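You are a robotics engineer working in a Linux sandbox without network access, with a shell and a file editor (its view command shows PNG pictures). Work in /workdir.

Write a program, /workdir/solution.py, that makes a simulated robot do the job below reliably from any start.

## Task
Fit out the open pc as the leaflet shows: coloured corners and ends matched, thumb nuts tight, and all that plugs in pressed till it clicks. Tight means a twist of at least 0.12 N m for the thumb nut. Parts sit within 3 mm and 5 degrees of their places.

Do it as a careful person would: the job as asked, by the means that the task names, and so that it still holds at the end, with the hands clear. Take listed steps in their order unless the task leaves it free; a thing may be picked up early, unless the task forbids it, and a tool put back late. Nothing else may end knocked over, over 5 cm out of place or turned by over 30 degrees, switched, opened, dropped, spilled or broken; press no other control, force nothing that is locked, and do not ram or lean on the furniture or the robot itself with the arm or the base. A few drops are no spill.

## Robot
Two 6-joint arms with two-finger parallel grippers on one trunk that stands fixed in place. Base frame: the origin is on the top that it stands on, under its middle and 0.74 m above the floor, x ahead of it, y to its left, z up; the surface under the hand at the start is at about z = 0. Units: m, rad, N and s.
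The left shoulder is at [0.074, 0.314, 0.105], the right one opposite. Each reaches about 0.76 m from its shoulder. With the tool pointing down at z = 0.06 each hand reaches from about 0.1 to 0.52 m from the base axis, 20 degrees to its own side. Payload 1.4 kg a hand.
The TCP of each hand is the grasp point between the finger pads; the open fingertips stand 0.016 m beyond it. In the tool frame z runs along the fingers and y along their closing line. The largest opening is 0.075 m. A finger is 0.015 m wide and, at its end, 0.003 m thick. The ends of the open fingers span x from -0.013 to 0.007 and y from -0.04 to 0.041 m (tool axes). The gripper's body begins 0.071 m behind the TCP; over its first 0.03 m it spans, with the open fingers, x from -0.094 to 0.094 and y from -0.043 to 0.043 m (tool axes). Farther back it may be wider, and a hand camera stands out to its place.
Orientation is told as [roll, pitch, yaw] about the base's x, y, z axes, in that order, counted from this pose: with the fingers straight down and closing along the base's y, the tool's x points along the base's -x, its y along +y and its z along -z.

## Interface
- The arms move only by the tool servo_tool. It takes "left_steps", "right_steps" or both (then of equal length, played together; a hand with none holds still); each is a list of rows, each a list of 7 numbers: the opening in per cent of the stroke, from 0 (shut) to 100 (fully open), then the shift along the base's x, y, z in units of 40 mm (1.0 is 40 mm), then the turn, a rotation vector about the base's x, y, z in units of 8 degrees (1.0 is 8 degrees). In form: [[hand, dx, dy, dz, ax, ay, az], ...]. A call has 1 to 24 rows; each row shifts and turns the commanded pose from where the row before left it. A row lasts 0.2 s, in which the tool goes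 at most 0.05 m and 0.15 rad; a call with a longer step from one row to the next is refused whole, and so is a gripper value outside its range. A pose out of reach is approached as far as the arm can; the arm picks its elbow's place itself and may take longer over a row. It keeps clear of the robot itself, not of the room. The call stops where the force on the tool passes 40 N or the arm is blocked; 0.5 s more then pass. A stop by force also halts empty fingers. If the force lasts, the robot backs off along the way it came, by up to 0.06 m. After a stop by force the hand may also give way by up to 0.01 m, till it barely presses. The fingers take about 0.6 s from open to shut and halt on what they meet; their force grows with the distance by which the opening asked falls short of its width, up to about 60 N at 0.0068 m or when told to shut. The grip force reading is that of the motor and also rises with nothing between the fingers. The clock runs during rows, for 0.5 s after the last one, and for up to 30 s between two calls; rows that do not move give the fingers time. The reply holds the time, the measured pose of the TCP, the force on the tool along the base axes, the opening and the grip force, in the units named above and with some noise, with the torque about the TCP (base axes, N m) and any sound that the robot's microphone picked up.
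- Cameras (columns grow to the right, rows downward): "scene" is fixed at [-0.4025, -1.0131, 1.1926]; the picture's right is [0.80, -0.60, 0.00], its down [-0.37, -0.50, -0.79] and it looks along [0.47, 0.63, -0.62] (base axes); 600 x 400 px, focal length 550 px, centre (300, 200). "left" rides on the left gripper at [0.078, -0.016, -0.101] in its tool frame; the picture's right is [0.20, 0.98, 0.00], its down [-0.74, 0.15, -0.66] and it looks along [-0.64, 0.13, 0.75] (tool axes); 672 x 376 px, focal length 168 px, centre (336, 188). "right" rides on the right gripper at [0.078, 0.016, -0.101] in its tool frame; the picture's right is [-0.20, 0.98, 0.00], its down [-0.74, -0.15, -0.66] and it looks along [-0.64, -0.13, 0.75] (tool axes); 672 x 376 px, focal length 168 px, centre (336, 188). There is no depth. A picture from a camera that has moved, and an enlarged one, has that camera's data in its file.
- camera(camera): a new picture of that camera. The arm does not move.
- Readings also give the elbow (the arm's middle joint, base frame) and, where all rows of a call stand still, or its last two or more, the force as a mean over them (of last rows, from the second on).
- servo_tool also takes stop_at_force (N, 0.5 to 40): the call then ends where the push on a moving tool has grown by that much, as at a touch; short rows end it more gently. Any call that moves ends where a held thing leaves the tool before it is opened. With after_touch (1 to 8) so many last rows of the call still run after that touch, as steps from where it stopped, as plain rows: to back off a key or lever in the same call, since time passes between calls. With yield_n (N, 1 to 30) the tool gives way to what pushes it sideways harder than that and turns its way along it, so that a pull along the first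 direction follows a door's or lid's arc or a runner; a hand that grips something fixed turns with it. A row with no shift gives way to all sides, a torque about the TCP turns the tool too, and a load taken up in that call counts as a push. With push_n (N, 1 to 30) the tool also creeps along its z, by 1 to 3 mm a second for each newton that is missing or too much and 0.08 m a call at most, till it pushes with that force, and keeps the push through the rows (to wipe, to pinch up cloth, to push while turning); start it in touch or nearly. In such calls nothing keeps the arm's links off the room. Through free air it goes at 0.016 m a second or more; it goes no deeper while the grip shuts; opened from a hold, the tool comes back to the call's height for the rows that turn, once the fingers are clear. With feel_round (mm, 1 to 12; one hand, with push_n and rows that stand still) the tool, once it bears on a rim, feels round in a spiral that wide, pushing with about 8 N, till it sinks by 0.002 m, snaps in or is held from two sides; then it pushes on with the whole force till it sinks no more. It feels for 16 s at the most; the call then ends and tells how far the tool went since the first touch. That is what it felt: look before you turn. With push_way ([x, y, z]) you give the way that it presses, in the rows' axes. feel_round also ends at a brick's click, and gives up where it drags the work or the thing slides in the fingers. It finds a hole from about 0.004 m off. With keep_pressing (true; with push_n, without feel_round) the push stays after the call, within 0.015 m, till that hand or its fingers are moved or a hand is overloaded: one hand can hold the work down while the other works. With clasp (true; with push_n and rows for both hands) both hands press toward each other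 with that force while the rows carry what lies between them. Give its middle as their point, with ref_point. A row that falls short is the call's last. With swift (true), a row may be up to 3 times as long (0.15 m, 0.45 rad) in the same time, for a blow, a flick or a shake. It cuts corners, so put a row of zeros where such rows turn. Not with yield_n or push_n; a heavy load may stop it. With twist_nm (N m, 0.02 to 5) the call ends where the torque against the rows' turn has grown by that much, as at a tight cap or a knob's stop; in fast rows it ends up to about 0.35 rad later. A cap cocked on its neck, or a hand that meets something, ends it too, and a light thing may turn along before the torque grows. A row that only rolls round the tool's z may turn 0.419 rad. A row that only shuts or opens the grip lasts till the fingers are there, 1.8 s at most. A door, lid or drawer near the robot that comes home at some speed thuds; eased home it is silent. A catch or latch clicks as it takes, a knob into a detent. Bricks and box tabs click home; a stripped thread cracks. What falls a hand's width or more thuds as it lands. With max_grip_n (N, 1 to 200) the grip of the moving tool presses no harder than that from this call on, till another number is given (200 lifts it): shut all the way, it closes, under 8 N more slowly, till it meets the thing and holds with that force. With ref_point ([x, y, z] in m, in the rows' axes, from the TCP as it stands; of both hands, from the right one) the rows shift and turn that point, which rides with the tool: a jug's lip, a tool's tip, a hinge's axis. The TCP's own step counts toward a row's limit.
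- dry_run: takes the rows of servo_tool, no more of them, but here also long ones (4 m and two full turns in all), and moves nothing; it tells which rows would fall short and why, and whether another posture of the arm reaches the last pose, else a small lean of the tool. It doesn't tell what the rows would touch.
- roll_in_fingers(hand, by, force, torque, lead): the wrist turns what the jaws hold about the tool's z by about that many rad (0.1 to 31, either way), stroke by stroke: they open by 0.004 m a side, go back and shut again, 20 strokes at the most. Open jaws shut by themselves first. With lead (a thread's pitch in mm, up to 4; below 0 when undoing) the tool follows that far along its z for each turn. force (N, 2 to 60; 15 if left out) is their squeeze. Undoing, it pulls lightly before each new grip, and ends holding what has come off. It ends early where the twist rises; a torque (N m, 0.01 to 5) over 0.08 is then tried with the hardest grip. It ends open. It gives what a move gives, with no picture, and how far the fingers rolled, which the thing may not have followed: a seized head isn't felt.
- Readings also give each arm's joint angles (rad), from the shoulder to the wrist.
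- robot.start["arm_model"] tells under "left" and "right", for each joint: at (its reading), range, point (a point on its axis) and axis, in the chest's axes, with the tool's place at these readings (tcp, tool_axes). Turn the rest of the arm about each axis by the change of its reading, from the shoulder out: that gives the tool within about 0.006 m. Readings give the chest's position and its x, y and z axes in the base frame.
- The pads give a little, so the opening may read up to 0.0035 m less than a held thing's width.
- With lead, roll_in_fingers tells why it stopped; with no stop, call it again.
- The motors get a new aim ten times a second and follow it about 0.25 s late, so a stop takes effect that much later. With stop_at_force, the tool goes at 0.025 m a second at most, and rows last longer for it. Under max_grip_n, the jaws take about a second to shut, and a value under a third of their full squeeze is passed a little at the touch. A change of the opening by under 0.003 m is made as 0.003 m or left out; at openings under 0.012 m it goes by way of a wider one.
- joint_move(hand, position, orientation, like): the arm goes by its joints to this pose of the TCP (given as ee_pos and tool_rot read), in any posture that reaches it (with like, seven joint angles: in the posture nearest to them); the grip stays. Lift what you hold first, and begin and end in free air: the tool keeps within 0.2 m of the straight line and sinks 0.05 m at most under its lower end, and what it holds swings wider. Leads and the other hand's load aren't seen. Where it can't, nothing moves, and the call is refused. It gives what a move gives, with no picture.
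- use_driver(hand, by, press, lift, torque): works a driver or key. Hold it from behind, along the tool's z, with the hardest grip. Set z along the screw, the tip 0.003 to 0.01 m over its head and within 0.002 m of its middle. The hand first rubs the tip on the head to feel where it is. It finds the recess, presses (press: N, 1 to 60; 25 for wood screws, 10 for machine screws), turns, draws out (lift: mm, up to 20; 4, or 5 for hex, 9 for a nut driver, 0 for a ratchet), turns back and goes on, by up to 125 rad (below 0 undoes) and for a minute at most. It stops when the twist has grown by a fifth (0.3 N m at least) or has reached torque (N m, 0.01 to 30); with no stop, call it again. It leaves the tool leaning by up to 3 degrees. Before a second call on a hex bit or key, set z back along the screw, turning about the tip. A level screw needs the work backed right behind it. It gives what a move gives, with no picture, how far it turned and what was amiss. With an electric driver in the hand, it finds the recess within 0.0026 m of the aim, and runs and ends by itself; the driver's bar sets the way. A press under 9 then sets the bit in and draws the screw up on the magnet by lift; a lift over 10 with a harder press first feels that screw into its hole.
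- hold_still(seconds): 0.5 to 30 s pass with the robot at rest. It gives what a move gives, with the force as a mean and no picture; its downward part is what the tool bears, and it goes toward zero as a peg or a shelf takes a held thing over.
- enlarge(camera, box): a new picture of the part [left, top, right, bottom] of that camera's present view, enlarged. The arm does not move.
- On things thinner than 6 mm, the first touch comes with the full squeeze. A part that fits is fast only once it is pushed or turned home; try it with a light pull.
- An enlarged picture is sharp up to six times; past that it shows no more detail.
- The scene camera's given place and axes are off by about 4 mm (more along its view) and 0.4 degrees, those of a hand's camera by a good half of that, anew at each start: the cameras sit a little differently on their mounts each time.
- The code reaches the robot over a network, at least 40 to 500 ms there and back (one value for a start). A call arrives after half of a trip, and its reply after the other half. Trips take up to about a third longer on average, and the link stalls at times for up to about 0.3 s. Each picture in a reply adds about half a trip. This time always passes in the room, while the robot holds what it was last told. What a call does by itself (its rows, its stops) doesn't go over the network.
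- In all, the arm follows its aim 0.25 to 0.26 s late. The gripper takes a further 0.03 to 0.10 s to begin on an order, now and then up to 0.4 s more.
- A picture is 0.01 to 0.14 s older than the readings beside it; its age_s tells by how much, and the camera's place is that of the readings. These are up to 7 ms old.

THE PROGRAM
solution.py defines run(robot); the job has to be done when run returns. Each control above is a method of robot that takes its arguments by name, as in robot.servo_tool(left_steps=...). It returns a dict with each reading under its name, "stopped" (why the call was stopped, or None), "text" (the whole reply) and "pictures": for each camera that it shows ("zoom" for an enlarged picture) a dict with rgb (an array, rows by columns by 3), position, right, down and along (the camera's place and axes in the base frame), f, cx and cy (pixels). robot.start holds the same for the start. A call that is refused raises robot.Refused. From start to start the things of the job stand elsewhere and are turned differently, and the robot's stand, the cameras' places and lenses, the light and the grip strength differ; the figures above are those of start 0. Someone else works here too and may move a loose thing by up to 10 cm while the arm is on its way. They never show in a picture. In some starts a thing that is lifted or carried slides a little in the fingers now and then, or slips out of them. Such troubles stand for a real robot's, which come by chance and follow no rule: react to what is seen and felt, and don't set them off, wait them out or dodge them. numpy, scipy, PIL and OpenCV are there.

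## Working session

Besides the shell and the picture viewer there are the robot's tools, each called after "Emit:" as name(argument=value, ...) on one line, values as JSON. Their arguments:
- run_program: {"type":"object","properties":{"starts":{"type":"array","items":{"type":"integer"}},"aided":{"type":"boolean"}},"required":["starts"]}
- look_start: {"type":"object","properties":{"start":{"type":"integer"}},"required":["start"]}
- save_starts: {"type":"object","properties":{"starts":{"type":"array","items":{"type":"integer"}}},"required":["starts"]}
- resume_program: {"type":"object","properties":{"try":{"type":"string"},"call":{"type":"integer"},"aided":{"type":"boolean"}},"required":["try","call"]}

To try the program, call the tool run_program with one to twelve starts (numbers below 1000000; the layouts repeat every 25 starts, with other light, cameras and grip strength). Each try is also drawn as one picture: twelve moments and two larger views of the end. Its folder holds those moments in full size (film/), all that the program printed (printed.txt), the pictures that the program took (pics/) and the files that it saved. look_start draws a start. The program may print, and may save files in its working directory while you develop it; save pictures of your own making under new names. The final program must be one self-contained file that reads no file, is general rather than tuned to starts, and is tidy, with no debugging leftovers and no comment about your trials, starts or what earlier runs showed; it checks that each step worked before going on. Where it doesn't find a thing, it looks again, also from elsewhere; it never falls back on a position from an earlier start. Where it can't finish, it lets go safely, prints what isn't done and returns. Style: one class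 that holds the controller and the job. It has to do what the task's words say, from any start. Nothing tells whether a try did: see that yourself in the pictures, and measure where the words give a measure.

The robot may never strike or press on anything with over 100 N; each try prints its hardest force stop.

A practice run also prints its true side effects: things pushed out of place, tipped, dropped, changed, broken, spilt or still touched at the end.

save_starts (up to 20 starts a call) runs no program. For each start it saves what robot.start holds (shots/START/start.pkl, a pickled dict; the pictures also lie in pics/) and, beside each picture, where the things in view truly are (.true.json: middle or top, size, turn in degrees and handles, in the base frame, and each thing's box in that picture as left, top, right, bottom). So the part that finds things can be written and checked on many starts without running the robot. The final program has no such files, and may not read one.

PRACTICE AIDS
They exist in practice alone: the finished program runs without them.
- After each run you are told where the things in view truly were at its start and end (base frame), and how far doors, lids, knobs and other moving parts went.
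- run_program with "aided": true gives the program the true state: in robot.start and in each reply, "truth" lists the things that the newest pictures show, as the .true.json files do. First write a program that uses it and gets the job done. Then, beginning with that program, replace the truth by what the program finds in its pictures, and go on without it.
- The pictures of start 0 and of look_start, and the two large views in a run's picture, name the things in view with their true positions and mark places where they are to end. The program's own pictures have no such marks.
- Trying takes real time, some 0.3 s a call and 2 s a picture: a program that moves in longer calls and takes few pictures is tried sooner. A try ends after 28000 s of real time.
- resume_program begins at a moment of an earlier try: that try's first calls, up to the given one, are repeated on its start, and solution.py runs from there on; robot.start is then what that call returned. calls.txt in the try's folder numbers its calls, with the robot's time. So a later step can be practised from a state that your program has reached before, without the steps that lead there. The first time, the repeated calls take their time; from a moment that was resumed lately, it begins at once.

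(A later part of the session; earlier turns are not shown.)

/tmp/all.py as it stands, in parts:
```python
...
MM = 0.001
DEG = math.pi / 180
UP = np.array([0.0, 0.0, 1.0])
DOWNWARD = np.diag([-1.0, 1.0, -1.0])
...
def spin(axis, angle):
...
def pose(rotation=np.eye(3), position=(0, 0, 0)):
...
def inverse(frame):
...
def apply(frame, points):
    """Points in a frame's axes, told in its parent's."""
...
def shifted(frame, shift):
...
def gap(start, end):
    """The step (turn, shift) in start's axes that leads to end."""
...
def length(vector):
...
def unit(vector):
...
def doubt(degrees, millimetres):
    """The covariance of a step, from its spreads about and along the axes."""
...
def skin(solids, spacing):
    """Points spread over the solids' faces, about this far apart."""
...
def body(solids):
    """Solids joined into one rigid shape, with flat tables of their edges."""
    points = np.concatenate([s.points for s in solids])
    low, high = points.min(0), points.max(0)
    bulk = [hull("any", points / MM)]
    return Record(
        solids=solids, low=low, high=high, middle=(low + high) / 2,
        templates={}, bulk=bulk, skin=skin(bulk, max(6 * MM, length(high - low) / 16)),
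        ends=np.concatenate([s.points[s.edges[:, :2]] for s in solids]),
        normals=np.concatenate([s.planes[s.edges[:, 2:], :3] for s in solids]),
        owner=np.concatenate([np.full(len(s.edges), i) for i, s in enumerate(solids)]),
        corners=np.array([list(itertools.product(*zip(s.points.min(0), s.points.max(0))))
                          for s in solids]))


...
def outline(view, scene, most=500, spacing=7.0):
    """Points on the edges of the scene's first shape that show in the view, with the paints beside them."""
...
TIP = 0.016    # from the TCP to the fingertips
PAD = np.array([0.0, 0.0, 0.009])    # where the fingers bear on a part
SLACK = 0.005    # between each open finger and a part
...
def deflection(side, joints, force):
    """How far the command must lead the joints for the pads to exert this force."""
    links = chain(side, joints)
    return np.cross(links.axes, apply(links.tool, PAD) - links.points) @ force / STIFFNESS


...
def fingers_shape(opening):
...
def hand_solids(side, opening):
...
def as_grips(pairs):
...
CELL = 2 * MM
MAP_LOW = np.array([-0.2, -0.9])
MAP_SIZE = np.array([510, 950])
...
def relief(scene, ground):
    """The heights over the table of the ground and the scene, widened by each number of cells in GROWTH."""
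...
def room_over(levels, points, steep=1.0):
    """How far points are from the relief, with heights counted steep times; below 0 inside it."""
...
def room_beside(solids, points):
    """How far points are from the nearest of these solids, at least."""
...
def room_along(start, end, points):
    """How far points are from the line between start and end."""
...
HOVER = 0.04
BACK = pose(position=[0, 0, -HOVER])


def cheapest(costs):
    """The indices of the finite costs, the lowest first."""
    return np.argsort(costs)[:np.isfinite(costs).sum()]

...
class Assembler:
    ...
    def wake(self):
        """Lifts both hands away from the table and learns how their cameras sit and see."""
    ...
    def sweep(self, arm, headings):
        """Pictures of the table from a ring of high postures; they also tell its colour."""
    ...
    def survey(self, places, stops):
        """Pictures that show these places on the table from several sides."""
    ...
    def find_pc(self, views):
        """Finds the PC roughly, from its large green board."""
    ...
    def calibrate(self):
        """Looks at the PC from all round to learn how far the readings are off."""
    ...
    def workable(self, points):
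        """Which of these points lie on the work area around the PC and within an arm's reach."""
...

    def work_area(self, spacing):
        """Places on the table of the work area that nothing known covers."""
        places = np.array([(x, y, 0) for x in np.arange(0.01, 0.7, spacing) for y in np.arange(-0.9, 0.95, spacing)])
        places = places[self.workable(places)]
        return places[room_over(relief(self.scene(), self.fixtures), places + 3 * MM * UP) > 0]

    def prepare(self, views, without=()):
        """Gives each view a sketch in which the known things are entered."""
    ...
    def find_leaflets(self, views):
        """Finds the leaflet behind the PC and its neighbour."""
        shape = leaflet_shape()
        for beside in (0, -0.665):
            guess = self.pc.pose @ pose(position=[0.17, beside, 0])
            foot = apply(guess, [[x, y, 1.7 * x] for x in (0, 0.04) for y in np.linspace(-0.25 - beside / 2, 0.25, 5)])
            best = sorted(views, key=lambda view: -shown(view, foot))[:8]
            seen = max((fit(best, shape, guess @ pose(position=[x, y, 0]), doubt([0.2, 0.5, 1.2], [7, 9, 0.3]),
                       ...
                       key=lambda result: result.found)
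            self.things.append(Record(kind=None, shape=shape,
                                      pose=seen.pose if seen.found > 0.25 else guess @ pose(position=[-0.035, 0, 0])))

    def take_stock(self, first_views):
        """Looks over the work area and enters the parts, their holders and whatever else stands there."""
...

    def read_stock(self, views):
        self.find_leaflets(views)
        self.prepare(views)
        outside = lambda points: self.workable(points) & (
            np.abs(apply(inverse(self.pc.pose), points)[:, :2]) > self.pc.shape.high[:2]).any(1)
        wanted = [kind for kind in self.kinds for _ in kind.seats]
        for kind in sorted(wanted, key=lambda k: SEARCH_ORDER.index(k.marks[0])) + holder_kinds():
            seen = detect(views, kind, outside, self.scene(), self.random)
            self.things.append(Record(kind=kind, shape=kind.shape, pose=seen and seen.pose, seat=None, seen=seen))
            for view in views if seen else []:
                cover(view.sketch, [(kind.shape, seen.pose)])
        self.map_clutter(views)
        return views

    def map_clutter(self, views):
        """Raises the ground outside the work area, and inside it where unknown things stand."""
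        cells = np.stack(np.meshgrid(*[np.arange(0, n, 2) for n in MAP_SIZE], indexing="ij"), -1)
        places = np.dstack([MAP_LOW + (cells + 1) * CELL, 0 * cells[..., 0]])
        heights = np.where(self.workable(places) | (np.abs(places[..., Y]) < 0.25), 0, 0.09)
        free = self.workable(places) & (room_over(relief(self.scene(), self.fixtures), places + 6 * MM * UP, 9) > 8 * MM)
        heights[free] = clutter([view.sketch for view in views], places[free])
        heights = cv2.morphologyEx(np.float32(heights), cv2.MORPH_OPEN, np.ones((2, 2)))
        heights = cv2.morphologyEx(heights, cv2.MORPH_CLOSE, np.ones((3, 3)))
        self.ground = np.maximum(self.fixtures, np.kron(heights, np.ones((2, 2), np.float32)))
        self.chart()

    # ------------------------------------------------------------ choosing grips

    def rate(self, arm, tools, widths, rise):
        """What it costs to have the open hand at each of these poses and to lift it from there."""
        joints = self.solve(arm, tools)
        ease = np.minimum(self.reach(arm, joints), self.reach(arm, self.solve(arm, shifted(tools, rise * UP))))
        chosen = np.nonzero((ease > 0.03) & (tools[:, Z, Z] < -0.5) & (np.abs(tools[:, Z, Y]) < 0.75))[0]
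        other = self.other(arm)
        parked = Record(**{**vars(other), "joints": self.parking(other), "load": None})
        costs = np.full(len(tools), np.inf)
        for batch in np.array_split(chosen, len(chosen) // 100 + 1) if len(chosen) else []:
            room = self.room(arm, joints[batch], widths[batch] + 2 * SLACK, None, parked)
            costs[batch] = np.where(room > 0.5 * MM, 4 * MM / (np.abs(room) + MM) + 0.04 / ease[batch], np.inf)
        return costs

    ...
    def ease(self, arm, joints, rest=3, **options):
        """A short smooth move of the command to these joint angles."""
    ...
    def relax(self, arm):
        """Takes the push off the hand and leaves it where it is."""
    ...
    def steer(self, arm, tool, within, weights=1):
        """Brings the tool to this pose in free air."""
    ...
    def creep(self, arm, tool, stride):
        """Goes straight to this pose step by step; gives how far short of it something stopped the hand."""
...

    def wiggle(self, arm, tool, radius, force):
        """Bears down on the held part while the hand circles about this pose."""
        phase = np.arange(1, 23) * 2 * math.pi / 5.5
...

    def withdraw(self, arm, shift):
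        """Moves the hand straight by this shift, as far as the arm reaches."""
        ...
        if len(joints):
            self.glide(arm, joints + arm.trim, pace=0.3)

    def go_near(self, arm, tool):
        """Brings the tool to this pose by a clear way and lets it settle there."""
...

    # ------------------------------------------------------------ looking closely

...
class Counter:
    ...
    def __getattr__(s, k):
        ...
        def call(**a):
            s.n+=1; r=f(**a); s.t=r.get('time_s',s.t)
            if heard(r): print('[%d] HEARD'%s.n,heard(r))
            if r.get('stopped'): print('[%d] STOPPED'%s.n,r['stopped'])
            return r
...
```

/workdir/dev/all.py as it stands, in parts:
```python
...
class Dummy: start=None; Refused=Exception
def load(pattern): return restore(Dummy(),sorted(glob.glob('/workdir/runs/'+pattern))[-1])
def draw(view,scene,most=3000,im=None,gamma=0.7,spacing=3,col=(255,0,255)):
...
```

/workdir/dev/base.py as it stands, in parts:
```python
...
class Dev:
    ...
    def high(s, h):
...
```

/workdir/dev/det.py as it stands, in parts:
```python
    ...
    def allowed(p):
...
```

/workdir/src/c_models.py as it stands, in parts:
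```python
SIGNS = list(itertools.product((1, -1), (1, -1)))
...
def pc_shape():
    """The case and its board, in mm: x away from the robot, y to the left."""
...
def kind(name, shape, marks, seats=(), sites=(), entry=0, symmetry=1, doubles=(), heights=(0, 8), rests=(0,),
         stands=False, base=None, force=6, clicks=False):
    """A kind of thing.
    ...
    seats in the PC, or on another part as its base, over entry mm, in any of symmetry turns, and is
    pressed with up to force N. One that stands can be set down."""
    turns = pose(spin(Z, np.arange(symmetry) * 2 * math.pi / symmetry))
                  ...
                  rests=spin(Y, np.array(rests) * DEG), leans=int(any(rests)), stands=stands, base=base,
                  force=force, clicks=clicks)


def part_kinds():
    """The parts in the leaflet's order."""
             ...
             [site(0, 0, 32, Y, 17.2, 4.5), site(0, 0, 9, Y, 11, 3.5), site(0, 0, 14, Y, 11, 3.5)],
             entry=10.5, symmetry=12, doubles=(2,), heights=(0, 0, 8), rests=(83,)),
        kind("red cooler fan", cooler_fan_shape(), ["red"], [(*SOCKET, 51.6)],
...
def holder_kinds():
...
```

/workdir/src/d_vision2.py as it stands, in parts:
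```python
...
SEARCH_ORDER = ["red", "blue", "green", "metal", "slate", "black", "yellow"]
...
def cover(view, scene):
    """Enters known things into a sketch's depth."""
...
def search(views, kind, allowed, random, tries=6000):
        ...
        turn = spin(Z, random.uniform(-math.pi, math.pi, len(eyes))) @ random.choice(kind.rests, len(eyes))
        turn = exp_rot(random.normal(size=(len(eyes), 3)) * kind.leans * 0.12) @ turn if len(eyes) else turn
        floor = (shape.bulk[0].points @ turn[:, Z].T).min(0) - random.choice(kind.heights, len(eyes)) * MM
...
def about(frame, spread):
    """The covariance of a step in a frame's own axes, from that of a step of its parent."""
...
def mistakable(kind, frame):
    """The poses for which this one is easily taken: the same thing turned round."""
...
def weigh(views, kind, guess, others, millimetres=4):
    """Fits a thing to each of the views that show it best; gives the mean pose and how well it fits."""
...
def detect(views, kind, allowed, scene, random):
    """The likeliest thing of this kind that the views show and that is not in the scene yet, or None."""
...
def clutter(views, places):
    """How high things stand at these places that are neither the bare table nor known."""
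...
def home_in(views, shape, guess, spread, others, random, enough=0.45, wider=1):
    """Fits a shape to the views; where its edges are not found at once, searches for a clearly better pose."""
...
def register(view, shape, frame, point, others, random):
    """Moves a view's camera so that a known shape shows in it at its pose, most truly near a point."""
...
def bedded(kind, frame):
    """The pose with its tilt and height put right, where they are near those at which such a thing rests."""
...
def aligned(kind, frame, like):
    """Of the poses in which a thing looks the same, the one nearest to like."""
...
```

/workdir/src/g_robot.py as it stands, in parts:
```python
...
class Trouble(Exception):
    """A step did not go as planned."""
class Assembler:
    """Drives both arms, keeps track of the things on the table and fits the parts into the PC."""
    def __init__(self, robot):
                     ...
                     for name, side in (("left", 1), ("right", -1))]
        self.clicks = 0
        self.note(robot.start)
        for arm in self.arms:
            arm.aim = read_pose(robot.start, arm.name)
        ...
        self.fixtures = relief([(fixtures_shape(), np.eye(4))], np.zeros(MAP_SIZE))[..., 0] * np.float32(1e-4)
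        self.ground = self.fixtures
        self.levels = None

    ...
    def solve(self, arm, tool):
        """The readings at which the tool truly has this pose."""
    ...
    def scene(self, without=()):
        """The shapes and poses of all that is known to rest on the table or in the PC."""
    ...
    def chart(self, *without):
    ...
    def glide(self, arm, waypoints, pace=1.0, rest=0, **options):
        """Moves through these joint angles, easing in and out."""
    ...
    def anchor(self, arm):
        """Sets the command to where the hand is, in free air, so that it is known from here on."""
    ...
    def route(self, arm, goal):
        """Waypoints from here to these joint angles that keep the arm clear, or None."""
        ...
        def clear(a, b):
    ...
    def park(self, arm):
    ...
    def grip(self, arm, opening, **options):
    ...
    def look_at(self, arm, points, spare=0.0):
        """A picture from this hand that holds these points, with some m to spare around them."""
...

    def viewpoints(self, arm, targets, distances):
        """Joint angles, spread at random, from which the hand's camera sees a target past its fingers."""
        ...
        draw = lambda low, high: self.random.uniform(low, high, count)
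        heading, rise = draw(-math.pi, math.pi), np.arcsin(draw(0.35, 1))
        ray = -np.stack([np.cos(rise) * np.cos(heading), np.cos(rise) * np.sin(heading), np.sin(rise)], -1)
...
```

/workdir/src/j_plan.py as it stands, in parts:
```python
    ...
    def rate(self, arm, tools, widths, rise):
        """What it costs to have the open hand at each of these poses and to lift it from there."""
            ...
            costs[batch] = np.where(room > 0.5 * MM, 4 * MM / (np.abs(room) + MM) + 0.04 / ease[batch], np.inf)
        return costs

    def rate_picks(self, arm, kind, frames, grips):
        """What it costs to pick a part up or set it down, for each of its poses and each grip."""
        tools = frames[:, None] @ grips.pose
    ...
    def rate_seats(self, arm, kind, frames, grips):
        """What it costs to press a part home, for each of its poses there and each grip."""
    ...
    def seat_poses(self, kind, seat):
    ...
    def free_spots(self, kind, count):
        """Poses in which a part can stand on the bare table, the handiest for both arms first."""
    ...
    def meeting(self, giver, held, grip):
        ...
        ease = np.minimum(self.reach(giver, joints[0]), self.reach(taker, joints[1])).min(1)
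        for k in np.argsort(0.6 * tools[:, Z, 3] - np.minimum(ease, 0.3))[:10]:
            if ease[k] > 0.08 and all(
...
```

```bash
cd /workdir; python3 - <<'E'
def sub(f,a,b,n=1):
    s=open(f).read(); assert s.count(a)>=1,(f,a); open(f,'w').write(s.replace(a,b) if n==0 else s.replace(a,b,n))
sub('src/e_arm.py','apply(links.tool, PAD) - links.points) @ force','apply(links.tool, PAD)[..., None, :] - links.points) @ force')
sub('src/g_robot.py','def viewpoints(self, arm, targets, distances):','def viewpoints(self, arm, targets, distances, lowest=0.35):')
sub('src/g_robot.py','np.arcsin(draw(0.35, 1))','np.arcsin(draw(lowest, 1))')
sub('src/g_robot.py','        self.clicks = 0\n','        self.clicks = 0\n        self.setbacks = 0    # in the step at hand; the more there are, the more the plans vary\n')
sub('src/j_plan.py','''np.inf)
        return costs

    def rate_picks''','''np.inf)
        return costs + self.setbacks * self.random.random(len(costs))

    def rate_picks''')
sub('src/j_plan.py','np.argsort(0.6 * tools[:, Z, 3] - np.minimum(ease, 0.3))[:10]','np.argsort(0.6 * tools[:, Z, 3] - np.minimum(ease, 0.3) + 0.05 * self.setbacks * self.random.random(len(ease)))[:10]')
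s=open('src/k_work.py').read()
a=s.index('    def wiggle'); b=s.index('    def withdraw'); c=s.index('    # ------------------------------------------------------------ looking closely')
open('src/k_work.py','w').write(s[:a]+'''    def press(self, arm, most):
        """Presses the held part down ever harder, till it clicks or the force is at its most; tells whether it clicked."""
        joints, clicks = arm.joints, self.clicks
        lean = lambda force: self.ease(arm, joints + deflection(arm.side, joints, -force * UP), 2, max_grip_n=200)
        for force in (8, 16, 22, 27, 31, 35, 38, 41, 44, 47, 50):
            stopped = lean(force)["stopped"]
            trace('   press', force, 'moved', (self.tool(arm) - self.links(arm, joints).tool)[:3, 3] / MM, 'F', arm.force, level=1.5)  #dbg
            if stopped or self.clicks > clicks or arm.force[Z] > most or force > 1.4 * most:
                break
        trace('pressed', force, 'F', arm.force, 'click' if self.clicks > clicks else 'silent')  #dbg
        if not stopped:
            lean(3)
        self.relax(arm)
        return self.clicks > clicks

'''+s[b:c].rstrip()+'\n')
E
cat > src/l_look.py <<'E'

    # ------------------------------------------------------------ looking closely

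    def look_over(self, arm, shape, frame, spare):
        return self.look_at(arm, apply(frame, shape.bulk[0].points), spare)

    def post_witness(self, arm, shape, frame):
        """Brings the other hand to where its camera sees a shape from the side; gives a list of the hands that see it."""
        other, links = self.other(arm), self.links(arm, arm.joints)
        points = apply(frame, shape.skin[::len(shape.skin) // 20 + 1])
        middle = points.mean(0)
        joints = self.viewpoints(other, np.tile(middle, (6000, 1)), (0.18, 0.55), 0.35 if middle[Z] < 0.1 else -0.2)[:400]
        sights = (self.links(other, joints).tool @ other.mount)[:, :3, 3] - middle
        lines = points + np.geomspace(0.008, 0.16, 8)[:, None, None, None] * unit(sights)[:, None]
        free = (room_over(self.levels, lines) >= 0) & (room_along(*links.points[2:4], lines) > 0.04)
        free &= room_beside(hand_solids(arm.side, round(arm.width, 3)), apply(inverse(links.tool), lines)) > 0
        parallax = length(np.cross(unit(sights), unit((links.tool @ arm.mount)[:3, 3] - middle)))
        worth = free.all(0).mean(1) * parallax * (0.7 + np.abs(unit(sights) @ links.tool[:3, Y]))
        options = joints[np.argsort(-worth / np.maximum(length(sights), 0.28))[:60]]
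        for goal in options[self.room(other, options, other.opening, None, arm) > 0.04][:4] if len(options) else []:
            waypoints = self.route(other, goal)
            if waypoints:
                self.glide(other, waypoints, rest=3)
                return [arm, other]
        trace('NO WITNESS', len(joints))  #dbg
        return [arm]

    def inspect(self, arm, part):
        """Tells from close by where a resting part is; gives how far that is from where it was thought to be."""
        kind, before = part.kind, part.pose
        view, = self.prepare([self.look_over(arm, part.shape, part.pose, 0.02)], [part])
        others = self.scene([part])
        merit = lambda seen: seen.found * math.sqrt(max(seen.look, 0))
        best = max((weigh([view], kind, bedded(kind, frame), others) for frame in [before] + mistakable(kind, before)),
                   key=merit)
        if merit(best) < 0.3:
            near = lambda points: length(points - apply(before, part.shape.middle)) < 0.04
            best = max(best, detect([view], kind, near, others, self.random) or best, key=merit)
        trace('inspect', kind.name, 'found %.2f look %.2f' % (best.found, best.look), steps(before, best.pose), 'at', best.pose[:3, 3] / MM)  #dbg
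        shot([view], part.shape, best.pose, others, 'inspect')  #dbg
        if merit(best) < 0.12:
            self.lose(part, "is not where it was")
        part.pose = aligned(kind, best.pose, before)
        return length(apply(part.pose, part.shape.skin) - apply(before, part.shape.skin)).max()

    def lose(self, part, why):
        part.last, part.pose, part.seat = apply(part.pose, part.shape.middle), None, None
        raise Trouble(f"the {part.kind.name} {why}")

    def feel_load(self, arm):
        """Checks that the part is still between the fingers; gives its pose."""
        load = arm.load
        load.part.pose = self.tool(arm) @ load.pose
        if arm.width < max(load.width - 5.5 * MM, 2.5 * MM) and arm.width < 0.6 * load.width:
            arm.load = None
            load.part.kind = tumbled(load.part.kind)
            self.lose(load.part, "slipped out of the fingers")
        return load.part.pose

    def fit_load(self, arm, views, others):
        """Tells from these views, its own hand's first, how a part sits in the fingers."""
        load, tool = arm.load, views[0].tool
        spread = about(pose(position=-PAD) @ load.pose, doubt([1, 3, 1], [2, 0.8, 2])) / (1 if len(views) > 1 else 6)
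        seen = home_in(views, load.part.shape, tool @ load.pose, spread, others, self.random, 0.9, 4)
        trace('load', load.part.kind.name, 'views %d found %.2f width %.1f' % (len(views), seen.found, arm.width / MM), steps(pose(position=PAD), aligned(load.part.kind, inverse(tool) @ seen.pose, load.pose) @ inverse(load.pose) @ pose(position=PAD)))  #dbg
        shot(views, load.part.shape, seen.pose, others, 'load')  #dbg
        if seen.found > 0.2:
            load.pose = aligned(load.part.kind, inverse(tool) @ seen.pose, load.pose)

    def check_load(self, arm, witness=False):
        """Looks how the part sits in the fingers, in free air."""
        shape, frame = arm.load.part.shape, self.feel_load(arm)
        hands = self.post_witness(arm, shape, frame) if witness else [arm]
        views = [self.look_over(arm, shape, self.feel_load(arm), 0.015)]
        for other in hands[1:]:
            fingers, tool = fingers_shape(round(arm.width, 4)), views[0].tool
            side = self.look_at(other, np.r_[apply(frame, shape.skin), apply(tool, fingers.skin)], 0.01)
            holder = side.own.pop(1)
            if register(side, fingers, tool, apply(tool, PAD), [(shape, frame)], self.random) > 0.2:
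                side.own.append(holder)
                views.append(side)
        self.fit_load(arm, views, [])

    def base_of(self, kind):
        return next((t for t in self.things if t.kind and t.kind.name == kind.base), self.pc)

    def seat_views(self, hands, part, frame):
        """Pictures of a part and its seat from these hands, each laid onto what the part is fitted to."""
        base, views = self.base_of(part.kind), []
        points = np.r_[apply(part.pose, part.shape.skin), apply(frame, np.c_[0.05 * np.array(SIGNS), np.zeros(4)])]
        for hand in hands:
            view = self.look_at(hand, points, 0.008)
            others = self.scene([base, part]) + [(part.shape, part.pose)]
            found = register(view, base.shape, base.pose, frame[:3, 3], others, self.random)
            shot([view], base.shape, base.pose, others, 'base')  #dbg
            if found > 0.2:
                views.append(view)
            elif not views:
                raise Trouble(f"the seat of the {part.kind.name} could not be made out")
        return views

    def sight_seat(self, hands, frame):
        """Looks at the held part over its seat; gives the seat's pose as the first hand's readings have it."""
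        arm = hands[0]
        self.feel_load(arm)
        views = self.seat_views(hands, arm.load.part, frame)
        self.fit_load(arm, views, self.scene())
        return self.links(arm, views[0].joints).tool @ inverse(views[0].tool) @ frame

    def check_seated(self, hands, part, frame, clicked=False):
        """Looks at a part that was let go in its seat; tells by how much it stands too high."""
        views = self.seat_views(hands, part, frame)
        others, shape = self.scene([part]), part.shape
        seen = home_in(views, shape, part.pose, about(pose(position=-shape.middle), doubt(1.5, 1.5)), others, self.random, 0.4, 4)
        part.pose = aligned(part.kind, seen.pose, frame)
        off = gap(frame, part.pose)
        trace('seated', part.kind.name, 'views %d found %.2f' % (len(views), seen.found), steps(frame, part.pose))  #dbg
        shot(views, shape, part.pose, others, 'seated')  #dbg
        if seen.found < 0.15 and not clicked:
            part.kind = tumbled(part.kind)
            self.lose(part, "is not to be seen in its seat")
        if not clicked and (length(off[3:5]) > 3.5 * MM or length(off[:2]) > part.kind.slant):
            part.kind, part.seat = tumbled(part.kind), None
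            raise Trouble(f"the {part.kind.name} sits askew")
        return off[5]
E
cat > src/m_hand.py <<'E'

    # ------------------------------------------------------------ handling the parts

    def close_on(self, arm, part, width):
        """Shuts the fingers and checks that the part is between them."""
        opening = arm.opening
        self.grip(arm, 0)
        self.grip(arm, 0)
        trace('closed width %.1f for %.1f' % (arm.width / MM, width / MM), level=1 if abs(arm.width - width + MM) > MM else 2)  #dbg
        if not -4.5 * MM < arm.width - width < 2.5 * MM:
            self.grip(arm, opening)
            raise Trouble(f"the fingers missed the {part.kind.name}")

    def grasp(self, arm, part, grip):
        self.close_on(arm, part, grip.width)
        arm.load = Record(part=part, pose=inverse(grip.pose), width=grip.width)

    def release(self, arm):
        load, arm.load = arm.load, None
        load.part.pose = self.tool(arm) @ load.pose
        self.grip(arm, load.width + 2 * SLACK)

    def take(self, arm, part, grip):
        """Picks a part up, unless a close look shows it to lie otherwise."""
        self.chart()
        self.park(self.other(arm))
        self.grip(arm, grip.width + 2 * SLACK)
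        across = (part.pose @ grip.pose)[:3, Y]
        way = unit(UP - across * across[Z])
        self.go_near(arm, shifted(part.pose @ grip.pose, HOVER * way))
        if self.inspect(arm, part) > 5 * MM:
            return
        self.steer(arm, shifted(part.pose @ grip.pose, 0.75 * HOVER * way), 1.5 * MM)
        if self.creep(arm, part.pose @ grip.pose, 8 * MM) > 3 * MM:
            raise Trouble(f"the fingers met something over the {part.kind.name}")
        self.grasp(arm, part, grip)
        self.withdraw(arm, HOVER * UP, 3)
        self.check_load(arm)

    def set_down(self, arm, frame):
        """Stands the held part on the table."""
        self.park(self.other(arm))
        self.go_near(arm, shifted(frame @ inverse(arm.load.pose), 0.5 * HOVER * UP))
        self.check_load(arm)
        if self.creep(arm, shifted(frame @ inverse(arm.load.pose), -4 * MM * UP), 5 * MM) > 9 * MM:
            raise Trouble(f"something lies where the {arm.load.part.kind.name} was to be set down")
        self.relax(arm)
        self.release(arm)
        self.withdraw(arm, HOVER * UP)

    def hand_over(self, giver, joints, grip):
        """Passes the held part to the other hand."""
        taker, part = self.other(giver), giver.load.part
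        self.chart()
        self.park(taker)
        self.grip(taker, grip.width + 2 * SLACK)
        self.go_near(giver, self.links(giver, joints).tool)
        before = giver.load.pose
        self.check_load(giver, witness=True)
        if length(apply(giver.load.pose @ grip.pose, PAD) - apply(before @ grip.pose, PAD)) > 6 * MM:
            return
        frame = self.feel_load(giver)
        self.go_near(taker, frame @ grip.pose @ BACK)
        for back in (0.6, 0):
            self.feel_load(giver)
            view = self.look_over(taker, part.shape, frame, 0.02)
            spread = about(pose(position=-part.shape.middle), doubt(0.6, 3 if back else 1.5))
            seen = home_in([view], part.shape, frame, spread, [], self.random, 0.3)
            trace('offer found %.2f' % seen.found, steps(frame, seen.pose))  #dbg
            shot([view], part.shape, seen.pose, [], 'offer')  #dbg
            frame = seen.pose if seen.found > 0.2 else frame
            if self.creep(taker, frame @ grip.pose @ pose(position=[0, 0, -back * HOVER]), 8 * MM) > 3 * MM:
                raise Trouble(f"the {taker.name} hand could not get at the {part.kind.name}")
        self.grasp(taker, part, grip)
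        self.release(giver)
        self.withdraw(giver, -HOVER * self.tool(giver)[:3, Z])
        self.park(giver)
        self.check_load(taker)

    def insert(self, arm, seat):
        """Brings the held part over its seat and presses it home, unless a look shows that its grip won't do."""
        load, part, kind = arm.load, arm.load.part, arm.load.part.kind
        self.chart()
        self.park(self.other(arm))
        frames = self.seat_poses(kind, seat)
        costs = lambda: self.rate_seats(arm, kind, frames, as_grips([(inverse(load.pose), load.width)]))
        seen = frame = frames[costs().argmin()]
        over = lambda height: shifted(seen, height * UP) @ inverse(load.pose)
        height = lambda: apply(inverse(seen) @ self.tool(arm) @ load.pose, part.shape.foot)[:, Z].max()
        self.go_near(arm, over(kind.entry + 0.012))
        hands = self.post_witness(arm, part.shape, shifted(frame, kind.entry * UP))
        seen = self.sight_seat(hands, frame)
        if np.isinf(costs().min()):
            return
        self.steer(arm, over(kind.entry + 0.007), 1.5 * MM)
        seen = self.sight_seat(hands, frame)
        for aside in PECKS:
            seen = shifted(seen, frame[:3, :2] @ aside)
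            self.creep(arm, over(kind.entry + 0.003), 4 * MM)
            self.steer(arm, over(kind.entry + 0.003), 0.5 * MM, [1, 1, 0.25])
            self.creep(arm, over(-3 * MM), 3 * MM)
            trace('touch', steps(seen, self.tool(arm) @ load.pose), 'height %.1f' % (height() / MM))  #dbg
            seen = self.sight_seat(hands, frame)
            trace('  seen', steps(seen, self.tool(arm) @ load.pose), 'height %.1f' % (height() / MM))  #dbg
            self.relax(arm)
            if height() < 0.7 * kind.entry:
                break
        else:
            raise Trouble(f"the {kind.name} does not go into its seat")
        clicked = any(self.press(arm, kind.force) for _ in range(3 if kind.clicks else 1))
        if kind.clicks and not clicked:
            raise Trouble(f"the {kind.name} does not click")
        self.feel_load(arm)
        self.release(arm)
        part.pose = frame @ inverse(seen) @ part.pose
        self.withdraw(arm, 0.7 * HOVER * UP, 3)
        if self.check_seated(hands, part, frame, clicked) > kind.proud + 2.2 * MM and not clicked:
            part.kind = tumbled(kind)
            raise Trouble(f"the {kind.name} stands too high")
        part.seat = seat

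    def plan_strokes(self, nut):
        """The arm that can turn a nut farthest in one grip, and the tool's poses on that stroke in the nut's axes."""
        self.chart(nut)
        turns = pose(spin(Z, np.arange(0, -360, -10) * DEG), [0, 0, 0.0295])
        best = Record(worth=0)
        for arm, tilt in itertools.product(self.arms, range(0, 41, 8)):
            grips = turns @ pose(spin(Y, -tilt * DEG) @ DOWNWARD) @ pose(position=[0, 0, -TIP])
            free = np.isfinite(self.rate(arm, self.pc.pose @ pose(position=nut.seat) @ grips, np.full(36, 0.022), 0.02))
            order = np.roll(np.arange(36), -free.argmin())
            run = max(np.split(order, np.nonzero(~free[order])[0]), key=len)[1:20]
            best = max(best, Record(worth=(len(run) - 1) * (1 - tilt / 55), arm=arm, grips=grips[run], tilt=tilt), key=lambda r: r.worth)
        if best.worth == 0:
            raise Trouble("no way was found to turn the thumb nut")
        trace('strokes', best.arm.name, 'tilt', best.tilt, 'run', len(best.grips))  #dbg
        return best.arm, best.grips

    def stroke(self, arm, nut, tools):
        """Grips a nut, turns it through these poses and goes back open; gives the angle and whether the twist stopped it."""
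        self.steer(arm, tools[0], 1.2 * MM, [1, 1, 0.6])
        self.close_on(arm, nut, 0.0165)
        start, joints = self.tool(arm), self.solve(arm, tools)
        reply = self.glide(arm, (joints + deflection(arm.side, joints, -3 * UP))[1:], rest=1, twist_nm=TIGHT)
        reached = length(gap(tools, self.tool(arm))[:, :3]).argmin()
        angle = length(gap(start, self.tool(arm))[:3])
        trace('stroke %.0f' % (angle / DEG), 'tq', arm.torque[2] * 1e3, 'F', arm.force, (self.tool(arm) - tools[reached])[:3, 3] / MM, reply['stopped'] or '', level=1.5)  #dbg
        self.relax(arm)
        self.grip(arm, 0.033)
        self.glide(arm, self.solve(arm, shifted(tools[reached::-1], 2 * MM * UP)))
        return angle, "twist" in str(reply["stopped"]) or "torque" in str(reply["stopped"])

    def tighten(self, nut):
        """Screws a nut down on its stud; tells whether it is tight."""
        arm, grips = self.plan_strokes(nut)
        frame = self.pc.pose @ pose(position=nut.seat)
        self.chart()
        self.park(self.other(arm))
        self.grip(arm, 0.033)
        self.go_near(arm, shifted(frame @ grips[0], 0.7 * HOVER * UP))
        view, = self.seat_views([arm], nut, frame)
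        seen = self.links(arm, view.joints).tool @ inverse(view.tool) @ frame
        left = max(gap(frame, nut.pose)[5], 0)
        tools = lambda: shifted(seen, max(left, 0) * UP) @ grips
        if self.creep(arm, tools()[0], 8 * MM) > 4 * MM:
            raise Trouble("the fingers met something over the thumb nut")
        stops = 0
        while stops < 2 and left > -3 * MM:
            angle, stopped = self.stroke(arm, nut, tools())
            left -= PITCH * max(angle, 0.5) / (2 * math.pi)
            stops = stops + 1 if stopped else 0
        trace('tightened: left %.1f stops %d' % (left / MM, stops))  #dbg
        self.withdraw(arm, 0.7 * HOVER * UP)
        self.anchor(arm)
        nut.pose = shifted(frame, max(left, 0) * UP)
        hands = self.post_witness(arm, nut.shape, frame)
        return self.check_seated(hands, nut, frame) < 1.8 * MM and stops == 2
E
cat > src/n_job.py <<'E'

    # ------------------------------------------------------------ the steps of the leaflet

    def recover(self):
        """Eases both hands off whatever they touch and takes them clear."""
        self.chart()
        for arm in sorted(self.arms, key=lambda arm: bool(arm.load)):
            try:
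                self.relax(arm)
                tool, other = self.tool(arm), self.other(arm)
                room = lambda tools: self.room(arm, self.solve(arm, tools), arm.width, arm.load, other)
                if room(tool[None])[0] < 0.02:
                    ways = HOVER * np.array([UP, -tool[:3, Z]])
                    self.withdraw(arm, ways[(room(shifted(tool, ways / 3)) + room(shifted(tool, ways))).argmax()])
                self.anchor(arm)
                if not arm.load:
                    self.park(arm)
            except Trouble as trouble:
                print(f"While clearing the hands, {trouble}.")

    def persist(self, step, *arguments):
        """Repeats a step till it tells that it is done, and clears the hands after each setback."""
        self.setbacks = 0
        for _ in range(30):
            try:
                if step(*arguments):
                    return
            except (Trouble, self.robot.Refused) as trouble:
                print(f"Trying again: {trouble}.")
                save(self, 'trouble')  #dbg
                self.recover()
                self.setbacks += 1
                if self.setbacks > SETBACKS:
                    raise Trouble(trouble) from None
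        raise Trouble("it does not get on")

    def advance(self, kind, seat):
        """Does the next thing that brings a part of this kind into this seat; tells whether it is home."""
        parts = [thing for thing in self.things if thing.kind and thing.kind.name == kind.name]
        for part in parts:
            if part.seat is not None and np.array_equal(part.seat, seat):
                return not kind.proud or self.tighten(part)
            if part.pose is None and (part.last is not None or all(p.pose is None or p.seat is not None for p in parts)):
                self.look_for(part)
        held = [arm.load.part for arm in self.arms if arm.load and self.feel_load(arm) is not None]
        loose = [part for part in parts if part.seat is None and part.pose is not None]
        blocking = [part for part in loose if length(part.pose[:2, 3] - apply(self.pc.pose, seat)[:2]) < 0.015]
        if not loose:
            raise Trouble(f"no {kind.name} was found")
        part, plan = min(((part, self.plan(part, seat)) for part in held or blocking or loose), key=lambda pair: pair[1].cost)
        if plan.cost == np.inf:
            if not held:
                self.look_around(apply(part.pose, part.shape.middle), 0.1, 3, [part])
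            raise Trouble(f"no way was found to fit the {kind.name}")
        if held:
            plan.then()
        else:
            self.take(plan.hold.arm, part, plan.hold.grip)
        return False

    def let_go(self):
        """Puts what is held down on the table, gently, and takes both hands away."""
        for arm in self.arms:
            try:
                if arm.load:
                    self.chart()
                    load = arm.load
                    turns = np.array([spin(Z, yaw * DEG) @ spin(Y, tilt * DEG) @ DOWNWARD @ load.pose[:3, :3]
                                      for yaw in range(0, 360, 45) for tilt in (-30, 0, 30)])
                    points = apply(pose(turns), load.part.shape.skin)
                    middles = np.c_[points.mean(1)[:, :2], points[..., Z].min(1)]
                    spots = self.free_spots(load.part.kind, 6)[::12, None, :3, 3]
                    frames = pose(turns, spots - middles).reshape(-1, 4, 4)
                    grips = as_grips([(inverse(load.pose), load.width)])
                    self.set_down(arm, frames[self.rate_picks(arm, load.part.kind, frames, grips).argmin()])
            except (Trouble, self.robot.Refused, ValueError) as trouble:
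                print(f"While letting go, {trouble}.")
        self.recover()

    def get_ready(self):
        """Finds the PC, learns the arms' errors on it and takes stock of the table."""
        views = [view for arm in self.arms for view in self.sweep(arm, (0.6, -0.1, -0.8))]
        self.find_pc(views)
        self.calibrate()
        self.take_stock(views)
        return True

    def work(self):
        """Does the job in the leaflet's order."""
        steps = [(kind, seat) for kind in self.kinds for seat in kind.seats]
        try:
            self.wake()
            self.persist(self.get_ready)
            while steps:
                self.persist(self.advance, *steps[0])
                steps.pop(0)
            print("The PC is fitted out.")
        except (Trouble, self.robot.Refused) as trouble:
            print(f"Stopped: {trouble}. Not fitted: {', '.join(kind.name for kind, _ in steps)}.")
        self.let_go()


def run(robot):
    Assembler(robot).work()
E
python3 - <<'E'
def sub(f,a,b,n=1):
    s=open(f).read(); assert s.count(a)>=1,(f,a); open(f,'w').write(s.replace(a,b) if n==0 else s.replace(a,b,n))
sub('src/k_work.py','def withdraw(self, arm, shift):','def withdraw(self, arm, shift, rest=0):')
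sub('src/k_work.py','self.glide(arm, joints + arm.trim, pace=0.3)','self.glide(arm, joints + arm.trim, 0.3, rest)')
sub('src/f_plan.py','BACK = pose(position=[0, 0, -HOVER])\n','''BACK = pose(position=[0, 0, -HOVER])
PECKS = np.array([(0, 0), (0, 0), (1.3, 0), (-1.3, 0), (0, 1.3), (0, -1.3), (2, 2), (-2, -2), (2, -2), (-2, 2)]) * MM
PITCH = 0.8 * MM
TIGHT = 0.17    # N m
SETBACKS = 7    # borne in one step before it is given up
''')
sub('src/b_solids.py','middle=(low + high) / 2,\n','middle=(low + high) / 2, foot=points[points[:, Z] < low[Z] + 7 * MM] * [1, 1, 0],\n')
sub('src/c_models.py','force=6, clicks=False):','force=6, clicks=False, proud=0):')
sub('src/c_models.py','force=force, clicks=clicks)','force=force, clicks=clicks, proud=proud * MM, slant=(12 if proud else 4) * DEG)')
sub('src/c_models.py','pressed with up to force N. One that stands can be set down."""','pressed with up to force N; a nut then stands proud mm over its seat. One that stands can be set down."""')
sub('src/c_models.py','heights=(0, 0, 8), rests=(83,)),','heights=(0, 0, 8), rests=(83,), force=2, proud=4.2),')
sub('src/c_models.py','def part_kinds():','''def tumbled(kind):
    """The same kind of thing after a fall: it may lie on any side, and in the PC as well."""
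    sides = np.r_[kind.rests, spin(Y, np.array([0, 90, -90, 180]) * DEG), spin(X, np.array([90, -90]) * DEG)]
    return Record(**{**vars(kind), "rests": sides[:10], "leans": 2, "heights": (0, 0, 8, 12, 20, 30)})


def part_kinds():''')
s=open('src/i_find.py').read()
a=s.index('    def read_stock')
s=s[:a]+'''    def read_stock(self, views):
        self.things = []
        self.find_leaflets(views)
        self.prepare(views)
        wanted = [kind for kind in self.kinds for _ in kind.seats]
        for kind in sorted(wanted, key=lambda k: SEARCH_ORDER.index(k.marks[0])) + holder_kinds():
            self.things.append(Record(kind=kind, shape=kind.shape, pose=None, last=None, seat=None))
            self.spot(views, self.things[-1], self.workable)
        self.map_clutter(views, self.workable)
        return views

    def spot(self, views, thing, allowed):
        """Enters where the views show a thing that is missing."""
        outside = lambda points: (np.abs(apply(inverse(self.pc.pose), points)[:, :2]) > self.pc.shape.high[:2]).any(1)
        seen = detect(views, thing.kind, lambda p: allowed(p) & (outside(p) | (thing.kind.leans > 1)), self.scene(), self.random)
        thing.seen = seen  #dbg
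        if seen:
            thing.pose = seen.pose
            for view in views:
                cover(view.sketch, [(thing.shape, thing.pose)])

    def look_around(self, place, radius, stops, parts):
        """Looks anew at the table around a place, for these parts and for whatever else stands there."""
        near = lambda points: self.workable(points) & (length((points - place)[..., :2]) < radius)
        before = [part.pose for part in parts]
        for part in parts:
            part.pose = None
        places = self.work_area(0.03, any(part.kind.leans > 1 for part in parts))
        views = self.prepare(self.survey(places[near(places)], stops)) if near(places).any() else []
        for part, frame in zip(parts, before) if views else []:
            self.spot(views, part, near)
            trace('look_around', part.kind.name, radius, *([part.pose[:3, 3] / MM, 'up', part.pose[Z, :3], 'merit %.2f' % part.seen.merit] if part.seen else ['nothing']))  #dbg
            part.pose = frame if part.pose is None else part.pose
        if views:
            self.map_clutter(views, near)

    def look_for(self, part):
        """Looks for a part that is missing: near its last place, and then all over."""
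        for radius, stops in ((0.14, 5), (0.25, 7), (2, 12))[2 * (part.last is None):]:
            self.look_around(self.pc.pose[:3, 3] if part.last is None else part.last, radius, stops, [part])
            if part.pose is not None:
                return

    def map_clutter(self, views, seen):
        """Raises the ground outside the work area, and at the places seen where unknown things stand."""
        cells = np.stack(np.meshgrid(*[np.arange(0, n, 2) for n in MAP_SIZE], indexing="ij"), -1)
        places = np.dstack([MAP_LOW + (cells + 1) * CELL, 0 * cells[..., 0]])
        heights = np.where(self.workable(places) | (np.abs(places[..., Y]) < 0.25), self.clutter * ~seen(places), 0.09)
        free = seen(places) & (room_over(relief(self.scene(), self.fixtures), places + 6 * MM * UP, 9) > 8 * MM)
        heights[free] = clutter([view.sketch for view in views], places[free])
        heights = cv2.morphologyEx(np.float32(heights), cv2.MORPH_OPEN, np.ones((2, 2)))
        self.clutter = cv2.morphologyEx(heights, cv2.MORPH_CLOSE, np.ones((3, 3)))
        self.ground = np.maximum(self.fixtures, np.kron(self.clutter, np.ones((2, 2), np.float32)))
        self.chart()
'''
s=s.replace('''    def work_area(self, spacing):
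        """Places on the table of the work area that nothing known covers."""''','''    def work_area(self, spacing, covered=False):
        """Places on the table of the work area that nothing known covers, or else on top of what does."""''')
s=s.replace('''        return places[room_over(relief(self.scene(), self.fixtures), places + 3 * MM * UP) > 0]''','''        places[:, Z] = np.maximum(-room_over(relief(self.scene(), self.fixtures), places), 0)
        return places[places[:, Z] < (0.06 if covered else 3 * MM)]''')
open('src/i_find.py','w').write(s)
sub('src/g_robot.py','        self.ground = self.fixtures\n','        self.clutter = np.zeros(MAP_SIZE // 2, np.float32)\n        self.ground = self.fixtures\n')
sub('src/i_find.py','self.things.append(Record(kind=None, shape=shape,','self.things.append(Record(kind=None, shape=shape, seat=None,')
sub('src/d_vision2.py','random.normal(size=(len(eyes), 3)) * kind.leans * 0.12','random.normal(size=(len(eyes), 3)) * min(kind.leans, 1) * 0.12')
E
cat > exp/dev.py <<'E'

# ---- development harness
import pickle as _pk, time as _tm, os as _os, sys as _sys, resource as _rs, glob as _gl, zlib as _zl, traceback as _tb
np.set_printoptions(precision=1, suppress=True, linewidth=200)
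class Counter:
    def __init__(s, robot, n=0): s.r=robot; s.n=n; s.start=robot.start; s.Refused=robot.Refused; s.t=0; s.truth={}
    def __getattr__(s, k):
        f=getattr(s.r,k)
        def call(**a):
            s.n+=1; r=f(**a); s.t=r.get('time_s',s.t)
            if r.get('heard') and r['heard']!='snap': print('[%d] HEARD'%s.n,r['heard'])
            if r.get('stopped') and 'twist_nm' not in a: print('[%d] STOPPED'%s.n,r['stopped'])
            if 'truth' in r: s.truth=r['truth']
            return r
        return call
def bare(shapes):
    keep=[(s,s.templates) for s in shapes]
    for s in shapes: s.templates={}
    return keep
def save(a, name):
    if not hasattr(a.robot,'n'): return
    d=dict(a.__dict__); d['robot']=d['levels']=None
    keep=bare(list({id(s):s for s in [a.pc.shape]+[k.shape for k in a.kinds]+[t.shape for t in a.things]}.values()))
    open(f'state_{a.robot.n:04d}_{name}.pkl','wb').write(_zl.compress(_pk.dumps((d, a.robot.n)),1))
    for s,t in keep: s.templates=t
def restore(robot, path):
    raw=open(sorted(_gl.glob(path if path[0]=='/' else '/workdir/runs/'+path))[-1],'rb').read()
    d,n=_pk.loads(raw if raw[0]==0x80 else _zl.decompress(raw)); a=Assembler.__new__(Assembler); a.__dict__=d; a.robot=Counter(robot,n); CUR[0]=a
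    a.kinds=part_kinds(); new={k.name:k for k in a.kinds+holder_kinds()}; a.pc.shape=pc_shape()
    for t in a.things:
        if t.kind: t.kind=tumbled(new[t.kind.name]) if t.kind.leans>1 else new[t.kind.name]; t.shape=t.kind.shape
        t.__dict__.setdefault('last',None); t.__dict__.setdefault('seat',None)
    for arm in a.arms: arm.__dict__.setdefault('trim',np.zeros(6))
    d.setdefault('clicks',0); d.setdefault('setbacks',0); d.setdefault('clutter',np.where(a.ground>a.fixtures,a.ground,0)[::2,::2])
    a.chart(); return a
def plot(a, name='map.png'):
    im=relief(a.scene(),a.ground)[...,0]/1e4; im=cv2.applyColorMap(np.uint8(np.clip(np.sqrt(im/.1),0,1)*255),cv2.COLORMAP_TURBO)
    y=int((a.pc.pose[1,3]-MAP_LOW[1])/CELL); cv2.imwrite(name,im[90:460,max(0,y-290):y+290][::-1,::-1])
LEVEL=1.5; CUR=[None]; LOG=[None]; KEEP=True
def trace(*a,level=1):
    if level<=LEVEL: print('[%d]'%(CUR[0].robot.n if CUR[0] and hasattr(CUR[0].robot,'n') else 0),*a)
def steps(a,b): return gap(a,b)*np.repeat([1/DEG,1/MM],3)
def name_of(shape):
    a=CUR[0]
    return 'pc' if shape is a.pc.shape else next((t.kind.name if t.kind else 'leaflet' for t in a.things if t.shape is shape),None)
def shot(views,shape,frame,others,name):
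    n=CUR[0].robot.n
    for k,view in enumerate(views):
        im=(255*(view.rgb/255.)**0.7).astype(np.uint8)
        for p in outline(view,[(s,inverse(view.pose)@f) for s,f in [(shape,frame)]+view.own+others],1500,4).pixels: im[int(p[1]),int(p[0])]=(255,0,255)
        im=np.ascontiguousarray(im[::-1,::-1,::-1]); cv2.putText(im,'%d %s %s'%(n,name,view.arm.name),(4,16),0,0.6,(0,255,255),1); cv2.imwrite('v%04d_%s%d.jpg'%(n,name,k),im,[1,80])
    if KEEP:
        vs=[dict(rgb=cv2.imencode('.jpg',v.rgb,[1,95])[1],pose=v.pose,tool=v.tool,joints=v.joints,white=v.white,f=v.f,centre=v.centre,size=v.size,arm=v.arm.name) for v in views]
        arms=[dict(joints=x.joints,play=x.play,width=x.width) for x in CUR[0].arms]
        _pk.dump(dict(n=n,name=name,views=vs,arms=arms,shape=name_of(shape),frame=frame,others=[(name_of(s),f) for s,f in others]),open('views.pk','ab'))
def job(a, only=None):
    """All steps not yet done; goes on after a failed one."""
    out=[]
    for i,k in enumerate(a.kinds):
        for j,seat in enumerate(k.seats):
            there=[t for t in a.things if t.kind and t.kind.name==k.name and t.seat is not None and np.abs(t.seat-seat).max()<.005]
            if (only and (i,j) not in only and i not in only) or (there and (not k.proud or getattr(there[0],'tight',0))): continue
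            n=a.robot.n; print('== %d.%d'%(i,j),k.name)
            try:
                a.persist(a.advance,k,seat); out.append('%d.%d:%d%s'%(i,j,a.robot.n-n,'/%d'%a.setbacks if a.setbacks else ''))
                for t in a.things: t.tight=t.seat is not None
            except Exception as e:
                print('FAILED',k.name,repr(e)); out.append('%d.%d:FAIL'%(i,j))
                if not isinstance(e,Trouble): print(_tb.format_exc()[-900:]); save(a,'crash')
                a.let_go()
                if any(x.load for x in a.arms): break
            save(a,'after_%d_%d'%(i,j))
    a.let_go()
    return 'RESULT '+' '.join(out)+' calls %d time %.0f cpu %.0f MB %d'%(a.robot.n,a.robot.t,_tm.process_time(),_rs.getrusage(0).ru_maxrss>>10)
def quietly(f):
    old=_sys.stdout; _sys.stdout=open('log.txt','w',1)
    try: r=f()
    except Exception: r=_tb.format_exc()[-900:]; print(r)
    else: print(r)
    _sys.stdout=old; print(r)
def fresh(robot,only=None):
    a=CUR[0]=Assembler(Counter(robot)); a.wake(); a.persist(a.get_ready); plot(a); save(a,'stock')
    print('pc',a.pc.pose[:2,3]*1e3,' '.join('%s %.2f'%(t.kind.name[:4],t.seen.merit if t.seen else 0) for t in a.things if t.kind))
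    return job(a,only)
E
cat > exp/full.py <<'E'

def run(robot):
    quietly(lambda: fresh(robot))
E
cat > exp/r1.py <<'E'

def run(robot):
    quietly(lambda: job(restore(robot,'020_start11/state_*stock.pkl'),[0,1,(2,0),(9,0)]))
E
./mk.sh exp/r1.py; sed -n 1,40p src/i_find.py | head -5; python3 - <<'E'
exec(open('/workdir/dev/all.py').read())
a=load('020_start11/state_*stock.pkl')
k=a.kinds[2]; n=[t for t in a.things if t.kind is k][0]
for s in k.seats:
    n.seat=s; t=time.time(); a.plan_strokes(n); print(time.time()-t)
E
```

```text
    # ------------------------------------------------------------ finding the things

    def workable(self, points):
        """Which of these points lie on the work area around the PC and within an arm's reach."""
[118] strokes left tilt 24 run 19
0.05345296859741211
[118] strokes left tilt 16 run 19
0.04036712646484375
[118] strokes left tilt 0 run 19
0.04098939895629883
[118] strokes left tilt 0 run 19
0.04079294204711914
```

Emit:
resume_program(try="020_start11", call=118)

```text
start 11: the program ran to its end; ended at 731 s after 279 calls; force stops 0; side effects: none; picture: runs/028_start11/film.png
truly, at the start (base frame, m): processor middle [0.261, 0.146, 0.023], turned -90.0 degrees; large heat sink middle [0.401, 0.146, 0.018], turned -91.0 degrees; power supply middle [0.519, 0.106, 0.028], turned 111.0 degrees; thumb nut middle [0.055, 0.167, 0.008], turned 91.0 degrees; thumb nut middle [0.176, 0.298, 0.008], turned -180.0 degrees; thumb nut middle [0.661, 0.1, 0.008], turned -8.0 degrees; red cooler fan middle [0.393, 0.006, 0.008], turned -73.0 degrees; small heat sink middle [0.502, -0.016, 0.01], turned 179.0 degrees; memory module middle [0.236, 0.616, 0.029], turned -91.0 degrees; memory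 module middle [0.28, 0.616, 0.029], turned -91.0 degrees; graphics card middle [0.17, 0.617, 0.008], turned -112.0 degrees; network card middle [0.164, 0.48, 0.006], turned 7.0 degrees; disk drive middle [0.424, 0.615, 0.046], turned -91.0 degrees; disk drive middle [0.47, 0.614, 0.046], turned -91.0 degrees; number pad middle [0.366, -0.29, 0.008], turned -90.0 degrees; open pc middle [0.368, 0.37, 0.02], turned -90.0 degrees
truly, at the end (base frame, m): large heat sink middle [0.417, 0.415, 0.042], turned -90.0 degrees; white case fan middle [0.257, 0.04, 0.036], turned -90.0 degrees; power supply middle [0.519, 0.106, 0.028], turned 111.0 degrees; thumb nut middle [0.055, 0.167, 0.008], turned 91.0 degrees; thumb nut middle [0.176, 0.298, 0.008], turned -180.0 degrees; thumb nut middle [0.187, 0.133, 0.008], turned 177.0 degrees; thumb nut middle [0.661, 0.1, 0.008], turned -8.0 degrees; red cooler fan middle [0.393, 0.006, 0.008], turned -73.0 degrees; memory module middle [0.236, 0.616, 0.029], turned -91.0 degrees; memory module middle [0.28, 0.616, 0.029], turned -91.0 degrees; graphics card middle [0.17, 0.617, 0.008], turned -112.0 degrees; network card middle [0.164, 0.48, 0.006], turned 7.0 degrees; disk drive middle [0.316, 0.288, 0.044], turned 0.0 degrees; disk drive middle [0.47, 0.614, 0.046], turned -91.0 degrees; open pc middle [0.368, 0.37, 0.02], turned -90.0 degrees; number pad middle [0.366, -0.29, 0.008], turned -90.0 degrees
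RESULT 0.0:50 1.0:58 2.0:FAIL 9.0:103 calls 397 time 731 cpu 50 MB 185
```

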